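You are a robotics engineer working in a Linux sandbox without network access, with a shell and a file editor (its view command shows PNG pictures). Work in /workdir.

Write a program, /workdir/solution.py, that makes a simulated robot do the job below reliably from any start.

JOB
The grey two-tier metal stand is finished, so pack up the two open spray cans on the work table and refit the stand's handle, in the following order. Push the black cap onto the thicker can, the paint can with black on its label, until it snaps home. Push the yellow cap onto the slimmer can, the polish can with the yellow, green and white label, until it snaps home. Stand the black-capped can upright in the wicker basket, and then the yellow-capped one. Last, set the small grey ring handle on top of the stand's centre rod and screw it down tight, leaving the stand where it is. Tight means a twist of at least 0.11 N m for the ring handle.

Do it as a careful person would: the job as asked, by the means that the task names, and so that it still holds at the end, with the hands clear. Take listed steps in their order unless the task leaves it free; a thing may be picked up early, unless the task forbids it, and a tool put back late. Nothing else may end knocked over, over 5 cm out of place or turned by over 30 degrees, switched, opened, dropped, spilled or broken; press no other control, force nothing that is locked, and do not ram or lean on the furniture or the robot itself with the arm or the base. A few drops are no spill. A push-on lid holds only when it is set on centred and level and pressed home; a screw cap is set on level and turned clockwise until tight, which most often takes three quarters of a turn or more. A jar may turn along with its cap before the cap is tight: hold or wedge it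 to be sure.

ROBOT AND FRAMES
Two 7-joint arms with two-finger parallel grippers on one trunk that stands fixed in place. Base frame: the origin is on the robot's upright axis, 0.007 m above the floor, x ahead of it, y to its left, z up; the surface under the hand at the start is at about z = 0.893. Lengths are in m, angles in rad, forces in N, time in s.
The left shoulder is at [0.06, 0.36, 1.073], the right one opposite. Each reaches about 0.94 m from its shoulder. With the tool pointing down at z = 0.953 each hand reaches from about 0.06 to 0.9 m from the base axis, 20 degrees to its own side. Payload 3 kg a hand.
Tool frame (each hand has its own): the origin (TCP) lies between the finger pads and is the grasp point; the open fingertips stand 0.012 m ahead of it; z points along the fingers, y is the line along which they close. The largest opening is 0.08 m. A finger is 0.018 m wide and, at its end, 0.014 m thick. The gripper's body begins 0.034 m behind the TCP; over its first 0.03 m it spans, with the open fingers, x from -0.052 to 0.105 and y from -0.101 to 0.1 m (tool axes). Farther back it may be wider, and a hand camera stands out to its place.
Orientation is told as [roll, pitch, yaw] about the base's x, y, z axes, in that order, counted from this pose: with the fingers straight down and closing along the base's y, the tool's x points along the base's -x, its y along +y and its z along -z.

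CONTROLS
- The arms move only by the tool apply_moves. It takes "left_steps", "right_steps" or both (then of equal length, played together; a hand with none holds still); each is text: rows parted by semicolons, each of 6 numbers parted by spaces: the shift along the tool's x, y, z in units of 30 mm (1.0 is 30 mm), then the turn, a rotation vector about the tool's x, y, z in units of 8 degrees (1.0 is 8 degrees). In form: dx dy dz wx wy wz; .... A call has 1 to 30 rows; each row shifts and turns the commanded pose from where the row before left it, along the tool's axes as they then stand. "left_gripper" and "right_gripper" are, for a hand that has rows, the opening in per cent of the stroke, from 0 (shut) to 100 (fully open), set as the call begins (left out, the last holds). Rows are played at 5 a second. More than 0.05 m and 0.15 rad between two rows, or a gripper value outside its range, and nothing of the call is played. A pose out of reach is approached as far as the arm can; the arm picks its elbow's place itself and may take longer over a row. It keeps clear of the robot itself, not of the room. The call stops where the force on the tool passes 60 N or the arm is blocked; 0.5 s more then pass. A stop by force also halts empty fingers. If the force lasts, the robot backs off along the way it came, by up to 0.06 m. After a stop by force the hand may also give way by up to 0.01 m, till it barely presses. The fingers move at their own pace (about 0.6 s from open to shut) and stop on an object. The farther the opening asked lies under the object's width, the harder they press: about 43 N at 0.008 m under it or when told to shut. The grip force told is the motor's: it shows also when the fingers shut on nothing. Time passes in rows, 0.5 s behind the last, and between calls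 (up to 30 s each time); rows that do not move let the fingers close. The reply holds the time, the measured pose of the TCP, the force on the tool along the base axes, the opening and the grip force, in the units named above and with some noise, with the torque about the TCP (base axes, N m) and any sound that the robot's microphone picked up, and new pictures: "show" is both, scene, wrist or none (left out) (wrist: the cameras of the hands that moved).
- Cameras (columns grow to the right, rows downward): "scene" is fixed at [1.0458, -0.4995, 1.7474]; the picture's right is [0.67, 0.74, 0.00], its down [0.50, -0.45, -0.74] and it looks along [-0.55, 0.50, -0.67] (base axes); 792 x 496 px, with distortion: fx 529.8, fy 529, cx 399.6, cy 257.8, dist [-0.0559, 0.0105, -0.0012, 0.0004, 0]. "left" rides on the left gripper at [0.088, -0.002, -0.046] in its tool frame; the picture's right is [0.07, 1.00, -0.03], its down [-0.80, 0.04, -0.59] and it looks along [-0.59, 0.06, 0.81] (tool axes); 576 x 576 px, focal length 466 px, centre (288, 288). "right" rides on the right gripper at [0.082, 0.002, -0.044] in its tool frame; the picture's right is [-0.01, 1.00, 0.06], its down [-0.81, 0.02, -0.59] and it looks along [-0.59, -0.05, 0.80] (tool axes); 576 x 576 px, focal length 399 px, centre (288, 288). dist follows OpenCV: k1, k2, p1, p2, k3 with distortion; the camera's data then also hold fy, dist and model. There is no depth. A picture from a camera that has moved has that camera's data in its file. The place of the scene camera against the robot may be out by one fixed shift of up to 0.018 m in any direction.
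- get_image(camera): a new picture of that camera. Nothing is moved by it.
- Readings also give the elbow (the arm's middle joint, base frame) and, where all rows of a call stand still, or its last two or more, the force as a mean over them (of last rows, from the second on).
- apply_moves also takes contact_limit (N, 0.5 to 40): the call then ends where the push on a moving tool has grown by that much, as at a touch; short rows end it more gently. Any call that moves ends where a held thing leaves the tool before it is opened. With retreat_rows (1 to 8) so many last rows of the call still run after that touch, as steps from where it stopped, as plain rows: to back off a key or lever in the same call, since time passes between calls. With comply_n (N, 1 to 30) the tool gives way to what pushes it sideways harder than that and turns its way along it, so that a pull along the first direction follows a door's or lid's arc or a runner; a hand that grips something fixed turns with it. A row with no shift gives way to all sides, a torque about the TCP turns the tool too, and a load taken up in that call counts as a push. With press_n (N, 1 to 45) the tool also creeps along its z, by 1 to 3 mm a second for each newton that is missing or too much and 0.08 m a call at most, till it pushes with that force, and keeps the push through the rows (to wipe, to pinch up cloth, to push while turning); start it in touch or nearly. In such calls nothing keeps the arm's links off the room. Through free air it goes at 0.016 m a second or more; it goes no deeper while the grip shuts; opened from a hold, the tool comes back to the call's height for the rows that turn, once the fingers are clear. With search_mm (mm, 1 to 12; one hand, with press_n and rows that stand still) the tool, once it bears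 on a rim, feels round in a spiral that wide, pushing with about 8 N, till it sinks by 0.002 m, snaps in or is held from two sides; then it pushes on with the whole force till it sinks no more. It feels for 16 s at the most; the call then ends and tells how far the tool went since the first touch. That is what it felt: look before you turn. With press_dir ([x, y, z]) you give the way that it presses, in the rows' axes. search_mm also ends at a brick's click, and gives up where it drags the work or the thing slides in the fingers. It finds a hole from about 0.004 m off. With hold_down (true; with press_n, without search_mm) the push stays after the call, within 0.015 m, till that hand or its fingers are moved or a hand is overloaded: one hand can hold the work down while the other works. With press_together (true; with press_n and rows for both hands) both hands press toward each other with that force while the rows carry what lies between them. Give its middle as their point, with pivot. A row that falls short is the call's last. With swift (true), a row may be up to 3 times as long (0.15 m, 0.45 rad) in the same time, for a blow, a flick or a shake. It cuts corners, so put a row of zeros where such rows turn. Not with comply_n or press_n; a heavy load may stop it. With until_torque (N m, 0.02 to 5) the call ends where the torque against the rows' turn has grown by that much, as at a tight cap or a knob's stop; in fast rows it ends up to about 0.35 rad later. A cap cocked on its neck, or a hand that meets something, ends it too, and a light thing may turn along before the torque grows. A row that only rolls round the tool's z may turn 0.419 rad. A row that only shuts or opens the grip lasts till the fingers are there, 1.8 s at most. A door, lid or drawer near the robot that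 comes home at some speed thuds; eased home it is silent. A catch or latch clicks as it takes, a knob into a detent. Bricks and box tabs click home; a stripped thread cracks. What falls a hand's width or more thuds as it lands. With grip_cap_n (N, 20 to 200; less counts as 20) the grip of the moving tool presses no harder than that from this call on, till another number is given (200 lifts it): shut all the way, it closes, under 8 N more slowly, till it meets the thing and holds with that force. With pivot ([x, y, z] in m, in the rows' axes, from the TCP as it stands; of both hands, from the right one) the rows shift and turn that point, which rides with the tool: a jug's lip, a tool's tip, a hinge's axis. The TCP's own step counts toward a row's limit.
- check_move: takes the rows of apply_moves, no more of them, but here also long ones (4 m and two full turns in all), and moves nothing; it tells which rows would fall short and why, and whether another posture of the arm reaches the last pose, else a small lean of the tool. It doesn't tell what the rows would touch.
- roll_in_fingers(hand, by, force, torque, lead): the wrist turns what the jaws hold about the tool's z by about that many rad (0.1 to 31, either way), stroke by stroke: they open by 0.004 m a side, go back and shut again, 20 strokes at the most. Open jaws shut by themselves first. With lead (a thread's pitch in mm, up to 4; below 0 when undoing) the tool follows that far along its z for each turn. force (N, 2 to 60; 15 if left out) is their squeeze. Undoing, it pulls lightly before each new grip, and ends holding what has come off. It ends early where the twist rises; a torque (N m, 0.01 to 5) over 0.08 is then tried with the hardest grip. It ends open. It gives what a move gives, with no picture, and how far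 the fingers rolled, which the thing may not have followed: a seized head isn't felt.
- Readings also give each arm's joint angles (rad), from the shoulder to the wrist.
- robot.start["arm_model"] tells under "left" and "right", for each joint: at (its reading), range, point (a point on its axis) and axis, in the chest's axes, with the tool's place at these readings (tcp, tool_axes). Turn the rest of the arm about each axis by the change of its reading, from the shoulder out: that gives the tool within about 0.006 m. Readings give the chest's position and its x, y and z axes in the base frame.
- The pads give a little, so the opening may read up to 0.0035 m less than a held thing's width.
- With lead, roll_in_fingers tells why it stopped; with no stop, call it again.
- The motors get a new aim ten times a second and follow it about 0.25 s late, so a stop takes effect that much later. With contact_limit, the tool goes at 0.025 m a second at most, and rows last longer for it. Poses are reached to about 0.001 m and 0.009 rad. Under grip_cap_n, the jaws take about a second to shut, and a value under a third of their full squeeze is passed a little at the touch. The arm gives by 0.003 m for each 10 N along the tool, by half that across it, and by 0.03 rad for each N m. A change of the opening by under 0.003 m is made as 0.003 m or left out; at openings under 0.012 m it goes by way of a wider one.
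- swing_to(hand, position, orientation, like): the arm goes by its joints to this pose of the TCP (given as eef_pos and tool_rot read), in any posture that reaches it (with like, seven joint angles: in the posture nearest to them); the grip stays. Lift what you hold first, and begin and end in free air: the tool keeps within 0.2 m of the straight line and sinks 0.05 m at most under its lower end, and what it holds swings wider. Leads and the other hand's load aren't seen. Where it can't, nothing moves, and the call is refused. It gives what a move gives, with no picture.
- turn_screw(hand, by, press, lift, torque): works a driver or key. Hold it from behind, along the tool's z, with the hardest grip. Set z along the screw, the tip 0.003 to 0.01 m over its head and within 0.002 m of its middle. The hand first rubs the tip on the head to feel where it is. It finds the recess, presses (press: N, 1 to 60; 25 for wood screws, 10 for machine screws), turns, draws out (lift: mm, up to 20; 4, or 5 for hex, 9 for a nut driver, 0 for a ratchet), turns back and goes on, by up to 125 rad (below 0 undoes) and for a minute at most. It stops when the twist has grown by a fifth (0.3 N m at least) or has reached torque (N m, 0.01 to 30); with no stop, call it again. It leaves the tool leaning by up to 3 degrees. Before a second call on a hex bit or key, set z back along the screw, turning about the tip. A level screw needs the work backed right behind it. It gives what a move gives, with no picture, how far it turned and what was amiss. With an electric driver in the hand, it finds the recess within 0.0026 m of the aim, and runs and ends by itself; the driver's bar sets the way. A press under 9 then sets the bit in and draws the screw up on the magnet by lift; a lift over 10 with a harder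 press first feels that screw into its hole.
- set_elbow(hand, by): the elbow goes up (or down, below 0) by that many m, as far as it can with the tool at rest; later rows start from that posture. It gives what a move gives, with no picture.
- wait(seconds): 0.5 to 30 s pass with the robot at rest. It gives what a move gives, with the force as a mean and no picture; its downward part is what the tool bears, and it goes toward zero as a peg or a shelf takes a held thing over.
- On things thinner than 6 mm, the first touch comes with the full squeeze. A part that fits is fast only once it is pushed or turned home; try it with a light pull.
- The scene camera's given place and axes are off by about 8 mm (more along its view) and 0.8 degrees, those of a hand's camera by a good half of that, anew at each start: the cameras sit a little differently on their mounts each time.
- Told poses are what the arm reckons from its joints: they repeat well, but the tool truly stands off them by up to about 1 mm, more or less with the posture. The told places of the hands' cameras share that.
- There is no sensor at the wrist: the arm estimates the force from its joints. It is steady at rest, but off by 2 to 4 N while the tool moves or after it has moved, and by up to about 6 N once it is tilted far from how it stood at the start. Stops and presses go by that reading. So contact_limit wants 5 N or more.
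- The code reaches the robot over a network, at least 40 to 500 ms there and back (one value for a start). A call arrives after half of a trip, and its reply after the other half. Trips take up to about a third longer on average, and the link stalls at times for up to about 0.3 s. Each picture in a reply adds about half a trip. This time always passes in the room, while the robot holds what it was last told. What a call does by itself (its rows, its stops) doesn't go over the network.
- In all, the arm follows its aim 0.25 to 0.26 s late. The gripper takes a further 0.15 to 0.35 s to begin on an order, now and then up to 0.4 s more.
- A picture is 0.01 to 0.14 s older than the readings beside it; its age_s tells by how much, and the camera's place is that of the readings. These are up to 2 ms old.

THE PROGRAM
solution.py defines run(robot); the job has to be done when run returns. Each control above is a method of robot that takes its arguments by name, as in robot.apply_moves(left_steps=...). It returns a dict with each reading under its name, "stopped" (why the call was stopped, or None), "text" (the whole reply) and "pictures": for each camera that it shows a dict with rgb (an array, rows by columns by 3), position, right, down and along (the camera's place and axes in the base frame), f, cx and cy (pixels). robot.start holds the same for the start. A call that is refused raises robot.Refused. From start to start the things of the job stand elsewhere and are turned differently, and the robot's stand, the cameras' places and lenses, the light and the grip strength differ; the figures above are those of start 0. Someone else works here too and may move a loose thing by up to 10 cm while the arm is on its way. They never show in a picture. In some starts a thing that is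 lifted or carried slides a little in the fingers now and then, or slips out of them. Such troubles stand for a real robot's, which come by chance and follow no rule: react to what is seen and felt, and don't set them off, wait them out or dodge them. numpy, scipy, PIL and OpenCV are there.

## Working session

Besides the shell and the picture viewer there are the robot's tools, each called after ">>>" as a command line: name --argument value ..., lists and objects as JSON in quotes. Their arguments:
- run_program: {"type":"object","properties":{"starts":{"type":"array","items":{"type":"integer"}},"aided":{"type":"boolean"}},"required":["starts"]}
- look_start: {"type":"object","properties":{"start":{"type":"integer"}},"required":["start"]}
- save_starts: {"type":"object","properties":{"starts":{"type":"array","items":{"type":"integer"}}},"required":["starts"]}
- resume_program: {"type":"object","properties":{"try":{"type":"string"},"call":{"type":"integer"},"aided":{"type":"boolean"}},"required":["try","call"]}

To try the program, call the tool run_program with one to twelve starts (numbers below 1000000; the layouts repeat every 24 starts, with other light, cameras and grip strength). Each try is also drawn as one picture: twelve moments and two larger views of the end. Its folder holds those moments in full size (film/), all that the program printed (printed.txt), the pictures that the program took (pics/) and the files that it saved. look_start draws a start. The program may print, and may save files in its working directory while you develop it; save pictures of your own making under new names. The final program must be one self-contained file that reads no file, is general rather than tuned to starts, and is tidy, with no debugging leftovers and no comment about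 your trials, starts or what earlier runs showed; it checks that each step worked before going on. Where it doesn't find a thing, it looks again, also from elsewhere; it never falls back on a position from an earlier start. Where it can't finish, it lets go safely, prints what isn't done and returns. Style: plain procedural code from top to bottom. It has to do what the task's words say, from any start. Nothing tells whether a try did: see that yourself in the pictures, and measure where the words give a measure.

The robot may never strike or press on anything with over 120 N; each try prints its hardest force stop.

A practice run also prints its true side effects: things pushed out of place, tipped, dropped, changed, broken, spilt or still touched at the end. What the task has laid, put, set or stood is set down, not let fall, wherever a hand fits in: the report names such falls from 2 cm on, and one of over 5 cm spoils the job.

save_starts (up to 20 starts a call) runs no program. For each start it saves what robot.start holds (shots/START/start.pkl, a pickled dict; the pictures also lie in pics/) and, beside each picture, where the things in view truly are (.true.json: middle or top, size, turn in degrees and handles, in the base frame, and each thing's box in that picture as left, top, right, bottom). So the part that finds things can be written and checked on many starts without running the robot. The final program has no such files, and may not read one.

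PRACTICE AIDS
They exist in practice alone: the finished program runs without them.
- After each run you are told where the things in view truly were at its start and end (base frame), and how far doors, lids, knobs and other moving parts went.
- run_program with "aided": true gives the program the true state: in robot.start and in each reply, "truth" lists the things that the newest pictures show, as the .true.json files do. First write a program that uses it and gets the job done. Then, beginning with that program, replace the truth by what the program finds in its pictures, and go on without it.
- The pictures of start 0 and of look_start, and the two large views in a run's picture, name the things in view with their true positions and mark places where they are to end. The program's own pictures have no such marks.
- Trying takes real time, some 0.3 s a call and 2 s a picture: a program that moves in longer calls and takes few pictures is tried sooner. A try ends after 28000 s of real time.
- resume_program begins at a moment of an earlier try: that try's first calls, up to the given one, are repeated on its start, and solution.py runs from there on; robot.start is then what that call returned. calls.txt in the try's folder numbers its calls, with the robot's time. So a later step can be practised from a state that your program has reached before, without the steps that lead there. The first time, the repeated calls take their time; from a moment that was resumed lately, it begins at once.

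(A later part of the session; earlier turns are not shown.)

```bash
cd /workdir && ls -la . parts dev tmp | head -120 && wc -l parts/*.py
```

```text
.:
total 152
drwxr-xr-x 10 agent agent   4096 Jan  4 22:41 .
drwxr-xr-x 22 root  root    4096 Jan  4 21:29 ..
drwxr-xr-x  2 agent agent   4096 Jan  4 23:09 __pycache__
drwxr-xr-x  2 agent agent   4096 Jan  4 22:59 dev
drwxr-xr-x  2 agent agent   4096 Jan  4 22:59 parts
drwxr-xr-x  2 agent agent   4096 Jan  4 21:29 pics
drwxr-xr-x 48 agent agent   4096 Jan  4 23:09 runs
drwxr-xr-x 26 agent agent   4096 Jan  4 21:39 shots
-rw-r--r--  1 agent agent 109733 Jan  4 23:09 solution.py
drwxr-xr-x  3 agent agent   4096 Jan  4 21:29 start0
drwxr-xr-x  2 agent agent   4096 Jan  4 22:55 tmp

dev:
total 108
drwxr-xr-x  2 agent agent 4096 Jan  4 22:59 .
drwxr-xr-x 10 agent agent 4096 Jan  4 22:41 ..
-rw-r--r--  1 agent agent 2981 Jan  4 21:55 base.py
-rw-r--r--  1 agent agent 2666 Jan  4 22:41 data.py
-rwxr-xr-x  1 agent agent  316 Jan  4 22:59 l.sh
-rwxr-xr-x  1 agent agent  311 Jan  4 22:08 lg.sh
-rwxr-xr-x  1 agent agent  107 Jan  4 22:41 mk.sh
-rw-r--r--  1 agent agent  641 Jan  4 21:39 mont.py
-rw-r--r--  1 agent agent 1344 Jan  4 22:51 pv.py
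-rw-r--r--  1 agent agent 1859 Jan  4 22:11 reg.py
-rw-r--r--  1 agent agent  779 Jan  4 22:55 resume.py
-rw-r--r--  1 agent agent  655 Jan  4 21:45 sh.py
-rw-r--r--  1 agent agent 4072 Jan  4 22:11 survey.py
-rw-r--r--  1 agent agent  671 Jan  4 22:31 t_bas.py
-rw-r--r--  1 agent agent  316 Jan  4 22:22 t_cal.py
-rw-r--r--  1 agent agent 1553 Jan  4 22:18 t_cal2.py
-rw-r--r--  1 agent agent 1618 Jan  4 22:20 t_cal3.py
-rw-r--r--  1 agent agent  395 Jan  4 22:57 t_dbg.py
-rw-r--r--  1 agent agent 1208 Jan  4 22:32 t_find.py
-rw-r--r--  1 agent agent  801 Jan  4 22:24 t_fit.py
-rw-r--r--  1 agent agent 1505 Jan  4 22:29 t_gap.py
-rw-r--r--  1 agent agent 1313 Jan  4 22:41 t_plan.py
-rw-r--r--  1 agent agent 1093 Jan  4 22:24 t_prof.py
-rw-r--r--  1 agent agent 1478 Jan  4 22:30 t_ring.py
-rw-r--r--  1 agent agent  534 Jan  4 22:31 t_ring2.py
-rw-r--r--  1 agent agent  255 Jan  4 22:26 t_show.py
-rw-r--r--  1 agent agent 4022 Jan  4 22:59 trace.py

parts:
total 92
drwxr-xr-x  2 agent agent  4096 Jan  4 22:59 .
drwxr-xr-x 10 agent agent  4096 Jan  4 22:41 ..
-rw-r--r--  1 agent agent 10828 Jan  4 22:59 10_camera.py
-rw-r--r--  1 agent agent 11029 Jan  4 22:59 20_shapes.py
-rw-r--r--  1 agent agent  8673 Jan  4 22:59 25_room.py
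-rw-r--r--  1 agent agent  8056 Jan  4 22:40 30_find.py
-rw-r--r--  1 agent agent  4385 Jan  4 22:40 40_move.py
-rw-r--r--  1 agent agent  5388 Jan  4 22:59 50_look.py
-rw-r--r--  1 agent agent  7875 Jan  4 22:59 60_handle.py
-rw-r--r--  1 agent agent  3195 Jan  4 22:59 70_cans.py
-rw-r--r--  1 agent agent  6826 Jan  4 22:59 80_ring.py
-rw-r--r--  1 agent agent   493 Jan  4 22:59 90_job.py

tmp:
total 60664
drwxr-xr-x  2 agent agent    4096 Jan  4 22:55 .
drwxr-xr-x 10 agent agent    4096 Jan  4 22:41 ..
-rw-r--r--  1 agent agent  698106 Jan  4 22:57 a.png
-rw-r--r--  1 agent agent     456 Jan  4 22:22 cal0.pkl
-rw-r--r--  1 agent agent     456 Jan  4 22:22 cal1.pkl
-rw-r--r--  1 agent agent     456 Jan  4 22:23 cal10.pkl
-rw-r--r--  1 agent agent     456 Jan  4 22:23 cal11.pkl
-rw-r--r--  1 agent agent     456 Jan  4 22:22 cal2.pkl
-rw-r--r--  1 agent agent     456 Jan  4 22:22 cal3.pkl
-rw-r--r--  1 agent agent     456 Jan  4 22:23 cal36.pkl
-rw-r--r--  1 agent agent     456 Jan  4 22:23 cal37.pkl
-rw-r--r--  1 agent agent     456 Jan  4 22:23 cal38.pkl
-rw-r--r--  1 agent agent     456 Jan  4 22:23 cal39.pkl
-rw-r--r--  1 agent agent     456 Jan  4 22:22 cal4.pkl
-rw-r--r--  1 agent agent     456 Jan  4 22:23 cal40.pkl
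-rw-r--r--  1 agent agent     456 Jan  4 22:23 cal41.pkl
-rw-r--r--  1 agent agent     456 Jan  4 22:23 cal42.pkl
-rw-r--r--  1 agent agent     456 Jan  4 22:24 cal43.pkl
-rw-r--r--  1 agent agent     456 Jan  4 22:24 cal44.pkl
-rw-r--r--  1 agent agent     456 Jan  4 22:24 cal45.pkl
-rw-r--r--  1 agent agent     456 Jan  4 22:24 cal46.pkl
-rw-r--r--  1 agent agent     456 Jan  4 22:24 cal47.pkl
-rw-r--r--  1 agent agent     456 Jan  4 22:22 cal5.pkl
-rw-r--r--  1 agent agent     456 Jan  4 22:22 cal6.pkl
-rw-r--r--  1 agent agent     456 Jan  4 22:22 cal7.pkl
-rw-r--r--  1 agent agent     456 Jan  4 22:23 cal8.pkl
-rw-r--r--  1 agent agent     456 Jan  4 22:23 cal9.pkl
-rw-r--r--  1 agent agent  650731 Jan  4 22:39 m0.png
-rw-r--r--  1 agent agent 3863211 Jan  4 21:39 m1.png
-rw-r--r--  1 agent agent 4025439 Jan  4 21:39 m2.png
-rw-r--r--  1 agent agent 3755348 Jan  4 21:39 m3.png
-rw-r--r--  1 agent agent    1436 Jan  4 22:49 o1.txt
-rw-r--r--  1 agent agent    1326 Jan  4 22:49 o2.txt
-rw-r--r--  1 agent agent   38246 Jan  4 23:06 state.py
-rw-r--r--  1 agent agent 2035169 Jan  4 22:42 world0.pkl
-rw-r--r--  1 agent agent 2045121 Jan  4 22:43 world1.pkl
-rw-r--r--  1 agent agent 2028598 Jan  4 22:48 world10.pkl
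-rw-r--r--  1 agent agent 2035521 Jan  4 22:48 world11.pkl
-rw-r--r--  1 agent agent 2040405 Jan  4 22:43 world2.pkl
-rw-r--r--  1 agent agent 2032827 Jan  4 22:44 world3.pkl
-rw-r--r--  1 agent agent 2041936 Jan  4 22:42 world36.pkl
-rw-r--r--  1 agent agent 2042047 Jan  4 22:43 world37.pkl
-rw-r--r--  1 agent agent 2043147 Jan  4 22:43 world38.pkl
-rw-r--r--  1 agent agent 2035907 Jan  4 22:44 world39.pkl
-rw-r--r--  1 agent agent 2034451 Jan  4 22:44 world4.pkl
-rw-r--r--  1 agent agent 2030901 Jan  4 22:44 world40.pkl
-rw-r--r--  1 agent agent 2033944 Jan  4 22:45 world41.pkl
-rw-r--r--  1 agent agent 2041091 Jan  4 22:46 world42.pkl
-rw-r--r--  1 agent agent 2045565 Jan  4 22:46 world43.pkl
-rw-r--r--  1 agent agent 2038972 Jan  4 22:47 world44.pkl
-rw-r--r--  1 agent agent 2033189 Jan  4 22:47 world45.pkl
-rw-r--r--  1 agent agent 2030468 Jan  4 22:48 world46.pkl
-rw-r--r--  1 agent agent 2043098 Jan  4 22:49 world47.pkl
-rw-r--r--  1 agent agent 2040014 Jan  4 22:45 world5.pkl
-rw-r--r--  1 agent agent 2032358 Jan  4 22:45 world6.pkl
-rw-r--r--  1 agent agent 2039236 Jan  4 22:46 world7.pkl
-rw-r--r--  1 agent agent 2040906 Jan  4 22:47 world8.pkl
-rw-r--r--  1 agent agent 2046407 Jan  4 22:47 world9.pkl
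  238 parts/10_camera.py
  201 parts/20_shapes.py
  166 parts/25_room.py
  144 parts/30_find.py
  117 parts/40_move.py
  126 parts/50_look.py
  160 parts/60_handle.py
   81 parts/70_cans.py
  143 parts/80_ring.py
   14 parts/90_job.py
 1390 total
```

```bash
cd /workdir && cat parts/10_camera.py parts/20_shapes.py
```

```text
import itertools

import cv2
import numpy as np
from scipy import ndimage
from scipy.optimize import least_squares
from scipy.spatial.transform import Rotation

HANDS = ("left", "right")
UP = np.array([0.0, 0.0, 1.0])
DOWNWARD = np.diag([-1.0, 1.0, -1.0])

# What the program has found out so far; "table" starts as the rough height that the job names.
WORLD = {"table": 0.9, "bare": None, "errors": {hand: np.zeros(13) for hand in HANDS}, "grey": {},
         "things": {}, "lost": {}}
# The robot, its last readings, its arm model, each camera's pose in its tool's frame, and what each hand holds.
STATE = {"robot": None, "reading": None, "model": None, "mount": {}, "held": {}}


# ---------------------------------------------------------------- geometry

def unit(vector):
    vector = np.asarray(vector, float)
    return vector / np.maximum(np.linalg.norm(vector, axis=-1, keepdims=True), 1e-12)


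def turn(vector):
    """Rotation matrix of a rotation vector."""
    return cv2.Rodrigues(np.asarray(vector, float))[0]


def turn_between(start, end):
    """Rotation vector, in base axes, that takes one orientation to another."""
    return Rotation.from_matrix(end @ start.T).as_rotvec()


def frame(z, x):
    """Axes with the given z, and x as near to the given one as it can be."""
    z = unit(z)
    y = unit(np.cross(z, x))
    return np.column_stack([np.cross(y, z), y, z])


def heading(angle):
    return np.array([np.cos(angle), np.sin(angle), 0.0])


def bearing(vector):
    return np.arctan2(vector[1], vector[0])


def wrap(angle):
    return (angle + np.pi) % (2 * np.pi) - np.pi


# ---------------------------------------------------------------- arm model

def arm_chain(hand, joints):
    """Points on and directions of the seven joint axes, and the tool's pose, at these joint angles."""
    model, reading = STATE["model"][hand], STATE["reading"]
    axes, shift = np.array(reading["chest axes"]).T, np.array(reading["chest position"])
    points, directions = [], []
    for point, axis, angle in zip(model["point"], model["axis"], joints - model["at"]):
        points.append(axes @ point + shift)
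        directions.append(axes @ axis)
        axes = axes @ turn(axis * angle)
        shift = points[-1] - axes @ point
    return np.array(points), np.array(directions), axes @ model["tcp"] + shift, axes @ model["tool_axes"].T


def joint_error(chain, offsets, position):
    """Shift and turn that small offsets of the joints give to a place on the hand."""
    return offsets @ np.cross(chain[1], position - chain[0]), turn(offsets @ chain[1])


def read(hand, name):
    return np.array(STATE["reading"][hand + "_" + name])


def told_pose(hand):
    return read(hand, "eef_pos"), Rotation.from_euler("xyz", read(hand, "tool_rot")).as_matrix() @ DOWNWARD


def pose(hand):
    """The tool's position and axes, put right by the joint offsets that the cameras have shown."""
    position, axes = told_pose(hand)
    shift, twist = joint_error(arm_chain(hand, read(hand, "joint angles")), WORLD["errors"][hand][6:], position)
    return position + shift, twist @ axes


# ---------------------------------------------------------------- cameras

def blur(image, width):
    return cv2.GaussianBlur(image.astype(np.float32), (0, 0), width)


def disc(radius):
    return cv2.getStructuringElement(cv2.MORPH_ELLIPSE, (2 * radius + 1,) * 2)


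def wicker_hull(tones):
    """The convex hull of the largest patch that is rough and warm like wicker."""
    rough = blur(np.abs(tones[..., 0] - blur(tones[..., 0], 2)), 2)
    wicker = ((rough > 0.018) & (tones[..., 1] > 0.2) & (tones[..., 1] < 0.9)).astype(np.uint8)
    for operation, radius in ((cv2.MORPH_CLOSE, 3), (cv2.MORPH_OPEN, 2)):
        wicker = cv2.morphologyEx(wicker, operation, disc(radius))
    wicker = cv2.morphologyEx(ndimage.binary_fill_holes(wicker).astype(np.uint8), cv2.MORPH_OPEN, disc(18))
    patches = cv2.findContours(wicker, cv2.RETR_EXTERNAL, cv2.CHAIN_APPROX_SIMPLE)[0]
    hull = np.zeros_like(wicker)
    if patches:
        cv2.fillConvexPoly(hull, cv2.convexHull(max(patches, key=cv2.contourArea)), 1)
    return hull


def tones_of(hand, rgb):
    """Four images: brightness, warmth and greenness against the camera's usual grey, and where wicker shows."""
    red, green, blue = cv2.split(np.log(blur(rgb, 0.8) + 15))
    tones = np.dstack([(red + green + blue) / 3, blur(red - blue, 0.7), blur(green - (red + blue) / 2, 0.7)])
    tones -= WORLD["grey"].setdefault(hand, np.percentile(tones[::8, ::8], 40, axis=(0, 1)))
    return np.dstack([tones, blur(wicker_hull(tones), 2)])


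def make_view(hand, picture):
    """A hand camera's picture with the images that the finders work on."""
    return place_camera({
        "hand": hand, "rgb": picture["rgb"], "tones": tones_of(hand, picture["rgb"]), "f": picture["f"],
        "centre": np.array([picture["cx"], picture["cy"]]) - 0.5, "tool": told_pose(hand),
        "opening": read(hand, "width"), "chain": arm_chain(hand, read(hand, "joint angles")),
        "told": (np.array(picture["position"]), np.column_stack([picture[k] for k in ("right", "down", "along")]))})


def true_camera(view, errors):
    """The camera's pose, given the shift and turn on its mount and the offsets of the arm's joints."""
    position, axes = view["told"]
    shift, twist = joint_error(view["chain"], errors[6:], position)
    return position + axes @ errors[:3] + shift, twist @ axes @ turn(errors[3:6])


def place_camera(view):
    """Set the view's camera pose, and its mask "open" of the pixels that the fingers don't cover."""
    view["position"], view["axes"] = true_camera(view, WORLD["errors"][view["hand"]])
    view["open"] = np.ones(view["rgb"].shape[:2], np.float32)
    for side in (-1, 1):
        finger = [(x, side * (view["opening"] / 2 + y), z) for x in (-0.011, 0.011)
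                  for y, z in ((-0.001, 0.014), (0.017, 0.014), (-0.001, -0.03), (0.03, -0.03))]
        cover(view, view["tool"][0] + np.array(finger) @ view["tool"][1].T)
    return view


def cover(view, points):
    cv2.fillConvexPoly(view["open"], cv2.convexHull(np.round(project(view, points)).astype(np.int32)), 0.0)


def project(view, points):
    local = (points - view["position"]) @ view["axes"]
    pixels = view["f"] * local[..., :2] / np.maximum(local[..., 2:], 1e-4) + view["centre"]
    return np.clip(pixels, -5000, 5000)


def sample(image, pixels):
    """Image values at pixel positions of any shape; zero outside the picture."""
    grid = pixels.reshape(-1, pixels.shape[-2] if pixels.ndim > 1 else 1, 2).astype(np.float32)
    return cv2.remap(image, grid, None, cv2.INTER_LINEAR).reshape(pixels.shape[:-1] + image.shape[2:])


def level_grid(low, high, step, z):
    x, y = np.meshgrid(np.arange(low[0], high[0], step), np.arange(low[1], high[1], step))
    return np.dstack([x, y, np.full_like(x, z)])


def table_texture(view, grid):
    """The view laid flat on the table, and how finely it resolves each place (0 where it does not see it)."""
    pixels = project(view, grid)
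    flat = np.log(sample(blur(view["rgb"], 0.8), pixels) + 10)
    flat = cv2.GaussianBlur(flat, (0, 0), 1) - cv2.GaussianBlur(flat, (0, 0), 5)
    sight = view["position"] - grid
    distance = np.linalg.norm(sight, axis=2)
    steep = sight[..., 2] / distance
    seen = cv2.erode(((sample(view["open"], pixels) > 0.99) & (steep > 0.5)).astype(np.uint8), np.ones((33, 33)))
    return flat, seen * steep / distance


def match_table(views, search):
    """Pairs of views and of rays that meet at one spot of the table's pattern, with weights and the spots."""
    step, half = 0.002, 12
    grid = level_grid((0.25, -0.8), (1.25, 0.7), step, WORLD["table"])
    flats, fineness = zip(*[table_texture(view, grid) for view in views])
    fineness, wide, matches = np.array(fineness), half + search, []
    for row in range(wide, grid.shape[0] - wide, 18):
        for column in range(wide, grid.shape[1] - wide, 18):
            order = [k for k in np.argsort(-fineness[:, row, column]) if fineness[k, row, column] > 0]
            for k in order[1:]:
                patch = flats[order[0]][row - half:row + half + 1, column - half:column + half + 1]
                area = flats[k][row - wide:row + wide + 1, column - wide:column + wide + 1]
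                likeness = cv2.matchTemplate(area, patch, cv2.TM_CCOEFF_NORMED)
                _, peak, _, (u, v) = cv2.minMaxLoc(likeness)
                if peak < 0.8 or min(u, v) == 0 or max(u, v) == 2 * search:
                    continue
                near = likeness[v - 1:v + 2, u - 1:u + 2].astype(float)
                mixed = (near[0, 2] + near[2, 0] - near[0, 0] - near[2, 2]) / 4
                bend = np.array([[2 * peak - near[1, 0] - near[1, 2], mixed], [mixed, 2 * peak - near[0, 1] - near[2, 1]]])
                if np.linalg.eigvalsh(bend)[0] < 0.02:
                    continue
                shift = np.linalg.solve(bend, [near[1, 2] - near[1, 0], near[2, 1] - near[0, 1]]) / 2
                spot = grid[row, column] + np.append(shift + [u - search, v - search], 0) * step
                rays = [(point - views[j]["position"]) @ views[j]["axes"]
                        for j, point in ((order[0], grid[row, column]), (k, spot))]
                matches.append(((order[0], k), rays, np.linalg.cholesky(bend / 0.15).T, spot))
    return [np.array(part) for part in zip(*matches)]


def table_misfit(guess, views, pairs, rays, weights):
    """How far apart matched rays meet the table (mm), followed by a pull of all errors toward zero."""
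    errors = dict(zip(HANDS, guess[1:].reshape(2, 13)))
    positions, axes = map(np.array, zip(*[true_camera(view, errors[view["hand"]]) for view in views]))
    along = np.einsum("npij,npj->npi", axes[pairs], rays)
    spots = positions[pairs] + along * (guess[0] - positions[pairs][..., 2:]) / along[..., 2:]
    apart = np.einsum("nij,nj->ni", weights, spots[:, 0, :2] - spots[:, 1, :2])
    usual = np.tile([0.003, 0.003, 0.007] + [0.006] * 3 + [0.001] * 7, 2)
    return np.append(apart.ravel() / 0.001, np.repeat(guess[1:] / usual / 5, 25))


def calibrate(views):
    """Find the table's height and the errors of the cameras' told places from the table's pattern."""
    for search in (14, 5):
        matches = match_table(views, search)
        if not matches or len(matches[0]) < 60:
            return False
        guess = np.concatenate([[WORLD["table"]]] + [WORLD["errors"][hand] for hand in HANDS])
        best = least_squares(table_misfit, guess, loss="cauchy", x_scale=0.005, xtol=1e-4,
                             args=(views, *matches[:3])).x
        WORLD["table"], WORLD["errors"] = best[0], dict(zip(HANDS, best[1:].reshape(2, 13)))
        for view in views:
            place_camera(view)
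    WORLD["bare"] = matches[3]
    return True


# ---------------------------------------------------------------- shapes and their outlines

def lathe(profile, axes=None, core=(0, 0)):
    """A turned part, or with core one that runs round a rectangle of these half sides (mm).

    Profile rows run upward on the outside: radius and height in mm, then 1 for a visible crease.
    """
    profile = np.array(profile, float)
    radius, height = profile[:, 0] / 1000, profile[:, 1] / 1000
    return {"radius": radius, "height": height, "crease": profile[:, 2] > 0, "core": np.array(core) / 1000,
            "normal": unit(np.column_stack([np.diff(height), -np.diff(radius)])),
            "axes": np.eye(3) if axes is None else axes}


def arc(radius, height, bend, first, last):
    """Profile rows along a bend round the given middle; angles in degrees, with 0 pointing outward."""
    angles = np.radians(np.arange(first, last + 1, 22.5))
    return [(radius + bend * np.cos(angle), height + bend * np.sin(angle), 0) for angle in angles]


def can_shape(colour, radius, top):
    body = [(0, 0, 0), (radius - 1, 0, 0), (radius, 3, 0), (radius, top - 34.6, 1)]
    dome = [(radius - 1.5, top - 32, 0), (0.77 * radius, top - 21, 0), (16.5, top - 15, 0)]
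    valve = [(16, top - 12, 1), (7.8, top - 12, 0), (7.8, top - 2, 0), (7, top - 1, 0), (0, top - 1, 0)]
    return {"parts": [lathe(body + dome + valve)], "radius": radius / 1000 + 0.001, "height": top / 1000,
            "solid": [(radius + 1, 0, top - 32), (0.8 * radius, 0, top - 21), (17, 0, top - 12), (8, 0, top)],
            "colour": (colour, 0.005, 0.01)}


def cap_shape(colour, radius, top, foot=0):
    profile = [(0, 0, 0), (radius + 0.7, 0, 0)] + [(radius + 0.7, foot, 1)] * (foot > 0)
    return {"parts": [lathe(profile + arc(radius - 6, top - 6, 6, 0, 90) + [(0, top, 0)])],
            "radius": radius / 1000 + 0.001, "height": top / 1000, "solid": [(radius + 1, 0, top)],
            "colour": (colour, top / 1000 - 0.04, top / 1000)}


def drum(radius, bottom, top):
    return lathe([(0, bottom, 0), (radius, bottom, 0), (radius, top, 1), (0, top, 0)])


RING_RADIUS, WIRE_RADIUS, HUB_END = 0.0245, 0.003, 0.0415
HUB = [(0, 29, 0), (7.2, 29, 0), (8.2, 32, 0), (7.2, 41.3, 0), (0, 41.3, 0)]
BASKET_CORE = np.array([0.14, 0.0825])

# Each thing at scale 1: the parts that give its outline, its radius and height, the cylinders that it fills
# (radius, bottom and top in mm), a band of its telling colour, and the weights of the tones that its edges
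# show in. A thing's position is the middle of its foot and its z runs along its axis; the ring's position
# is the middle of its loop and its x points to its hub.
SHAPES = {
    "black can": can_shape("black", 31.8, 179),
    "yellow can": can_shape("yellow", 27.8, 198),
    "black cap": cap_shape("black", 31.6, 52),
    "yellow cap": cap_shape("yellow", 27.7, 53),
    "black capped can": cap_shape("black", 31.6, 201, foot=149),
    "yellow capped can": cap_shape("yellow", 27.7, 220, foot=167),
    "tin": {"parts": [drum(43, 0, 95)], "radius": 0.0435, "height": 0.098, "solid": [(44, 0, 98)]},
    "stand": {"parts": [drum(94.8, 203, 240), drum(4.5, 208, 300)], "radius": 0.121, "height": 0.3,
              "solid": [(76, 0, 62), (121, 58, 105), (96, 200, 243), (6, 0, 300)]},
    "ring": {"parts": [lathe(arc(24.5, 0, 2.9, -90, 292.5)), lathe(HUB, frame([1, 0, 0], UP))],
             "radius": HUB_END, "height": 0.012, "solid": [(40, -4, 7)], "tones": (0.5, 4, 2, 0)},
    "basket": {"parts": [lathe([(42, 0, 0)] + arc(33, 123, 7, 0, 90) + [(0, 130, 0)],
                               core=1000 * BASKET_CORE)], "radius": 0.2, "height": 0.13, "tones": (0, 0, 0, 1)},
}


def make_thing(name, position, axes=None, scale=1.0):
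    return {"name": name, "position": np.array(position, float), "scale": scale * np.ones(3),
            "axes": np.eye(3) if axes is None else axes}


def size_of(thing, measure):
    return SHAPES[thing["name"]][measure] * thing["scale"][2]


def tone_weights(thing):
    return np.array(SHAPES[thing["name"]].get("tones", (1.7, 1.2, 1.2, 0)), np.float32)


def to_base(thing, points):
    return thing["position"] + (points * thing["scale"]) @ thing["axes"].T


def part_outline(part, eye):
    """Points and tangents of a part's silhouette and creases as seen from eye, in the part's axes."""
    radius, height, normal, core = part["radius"], part["height"], part["normal"], part["core"]
    offset = normal[:, 1] * (eye[2] - height[:-1]) - normal[:, 0] * radius[:-1]
    points, tangents = [], []
    for k in range(1, len(radius) - 1):
        extent = radius[k] + np.hypot(*core)
        angle = np.linspace(-np.pi, np.pi, int(np.clip(extent * 1600, 14, 80)), endpoint=False)
        around = extent * np.column_stack([np.cos(angle), np.sin(angle), 0 * angle])
        inner = np.clip(around, np.append(-core, 0), np.append(core, 0))
        outward = unit(around - inner)
        before, after = (normal[j, 0] * np.sum(outward * (eye - inner), axis=1) + offset[j] > 0 for j in (k - 1, k))
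        shown = (before != after) | (part["crease"][k] & before)
        points.append((inner + radius[k] * outward + height[k] * UP)[shown])
        tangents.append(outward[shown][:, [1, 0, 2]] * [-1, 1, 0])
    away = np.hypot(*eye[:2]) * (not core.any())
    for k in np.flatnonzero(np.abs(offset) < np.abs(normal[:, 0]) * away):
        for side in (-1, 1):
            outward = heading(bearing(eye) + side * np.arccos(-offset[k] / (normal[k, 0] * away)))
            start, end = (outward * radius[j] + UP * height[j] for j in (k, k + 1))
            count = int(np.linalg.norm(end - start) / np.clip(radius[k] / 5, 0.002, 0.004))
            points.append(start + np.outer((np.arange(count) + 0.5) / max(count, 1), end - start))
            tangents.append(np.tile(unit(end - start), (count, 1)))
    return np.vstack(points), np.vstack(tangents)


def whole_outline(thing, view):
    """The outline's points in the thing's axes, their pixels, and their normals in the picture."""
    eye = (view["position"] - thing["position"]) @ thing["axes"] / thing["scale"]
    pieces = [[half @ part["axes"].T for half in part_outline(part, eye @ part["axes"])]
              for part in SHAPES[thing["name"]]["parts"]]
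    points, tangents = (np.vstack(half) for half in zip(*pieces))
    pixels = project(view, to_base(thing, points))
    along = unit(project(view, to_base(thing, points + 0.001 * tangents)) - pixels)
    return points, pixels, along[:, ::-1] * [1, -1]


def outline(thing, view):
    """The part of the outline that lies in the picture, and its share of the whole."""
    points, pixels, normals = whole_outline(thing, view)
    seen = sample(view["open"], pixels) > 0.99
    return points[seen], pixels[seen], normals[seen], seen.mean()


def edge_strength(edge):
    return np.clip(edge / 0.04 - 0.4, 0, 1)


def nearest_edges(view, weights, pixels, normals, reach):
    """For each outline point, how many pixels off along its normal the best edge lies, and its strength."""
    steps = np.arange(-np.ceil(reach) - 2, np.ceil(reach) + 2.1, 0.5)
    line = pixels[:, None] + steps[:, None] * normals[:, None]
    sideways = 1.5 * normals[:, None, ::-1] * [1, -1]
    one, middle, other = (sample(view["tones"], line + k * sideways) * weights for k in (-1, 0, 1))
    across = np.linalg.norm(np.gradient((one + middle + other) / 3, 0.5, axis=1), axis=2)
    inside = sum(sample(view["open"], line + k * sideways) for k in (-1, 1)) > 1.99
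    edge = (across - np.linalg.norm(one - other, axis=2) / 3) * ndimage.minimum_filter1d(inside, 7, axis=1)
    edge = ndimage.gaussian_filter1d(edge, 1.0, axis=1)
    peaks = (edge >= np.roll(edge, 1, axis=1)) & (edge >= np.roll(edge, -1, axis=1)) & (np.abs(steps) <= reach)
    worth = peaks * np.clip(edge, 0, 0.15) * np.exp(-(steps / reach) ** 2)
    rows, best = np.arange(len(pixels)), np.clip(worth.argmax(axis=1), 1, len(steps) - 2)
    low, top, high = (edge[rows, best + k] for k in (-1, 0, 1))
    fine = np.clip(0.25 * (high - low) / np.maximum(2 * top - low - high, 1e-6), -0.25, 0.25)
    return steps[best] + fine, edge_strength(top * peaks[rows, best])


# The entries of a change (see changed) that a fit may vary.
SLIDE, RISE, TILT, SPIN, SIZE, SIDES = (0, 1), (2,), (3, 4), (5,), (6,), (7, 8)


def changed(thing, change):
    """The thing shifted (0-2), turned about the base's axes (3-5), scaled (6) and stretched sideways (7, 8)."""
    return dict(thing, position=thing["position"] + change[:3], axes=turn(change[3:6]) @ thing["axes"],
                scale=thing["scale"] * (1 + change[6]) * (1 + np.append(change[7:], 0)))


def fit_outline(thing, views, free, reaches=(0.008, 0.006, 0.004, 0.003, 0.002)):
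    """Move a thing till its outline lies on the pictures' edges, looking for them within each reach in turn.

    The result's "support" holds, for each view that shows it, the share of its outline that found an edge.
    """
    nudges = np.eye(9)[list(free)] * [1, 1, 1, 20, 20, 20, 10, 10, 10] * 0.001
    for reach in reaches:
        slopes, gaps, weights, support = [], [], [], []
        for view in views:
            points, pixels, normals, share = outline(thing, view)
            if share < 0.25:
                continue
            fineness = view["f"] / max(np.linalg.norm(to_base(thing, points.mean(axis=0)) - view["position"]), 0.05)
            gap, strength = nearest_edges(view, tone_weights(thing), pixels, normals, max(2.0, reach * fineness))
            close = max(0.9, 0.4 * reaches[-1] * fineness)
            support.append(np.mean(strength * (np.abs(gap) < 1.3 * close)))
            slopes.append(np.column_stack([np.sum((project(view, to_base(changed(thing, nudge), points)) - pixels)
                                                  * normals, axis=1) for nudge in nudges]) / close)
            gaps.append(gap / close)
            weights.append(strength)
        if not support:
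            return dict(thing, support=np.zeros(0))
        slope, gap, weight = np.vstack(slopes), np.concatenate(gaps), np.concatenate(weights)
        step = np.zeros(len(nudges))
        for width in (8.0, 4.0, 2.0, 1.0, 0.7, 0.7):
            trust = slope.T * weight / (1 + ((gap - slope @ step) / width) ** 2)
            step = np.linalg.solve(trust @ slope + 0.2 * np.eye(len(step)), trust @ gap)
        thing = dict(changed(thing, step @ nudges), support=np.array(support))
    return thing


def backing(thing, count=3):
    """Mean support in the best few views; a missing view counts as none."""
    return np.sort(thing["support"])[::-1][:count].sum() / count


def fit_best(guesses, views, free, reaches):
    """The best fit from among the few guesses that lie nearest to edges as they are."""
    rated = [fit_outline(guess, views, free[:1], reaches[:1])["support"].sum() for guess in guesses]
    fits = [fit_outline(guesses[k], views, free, reaches) for k in sorted({0, *np.argsort(rated)[-4:]})]
    return max(fits, key=lambda thing: thing["support"].sum() + 0.03 * (thing is fits[0]))
```

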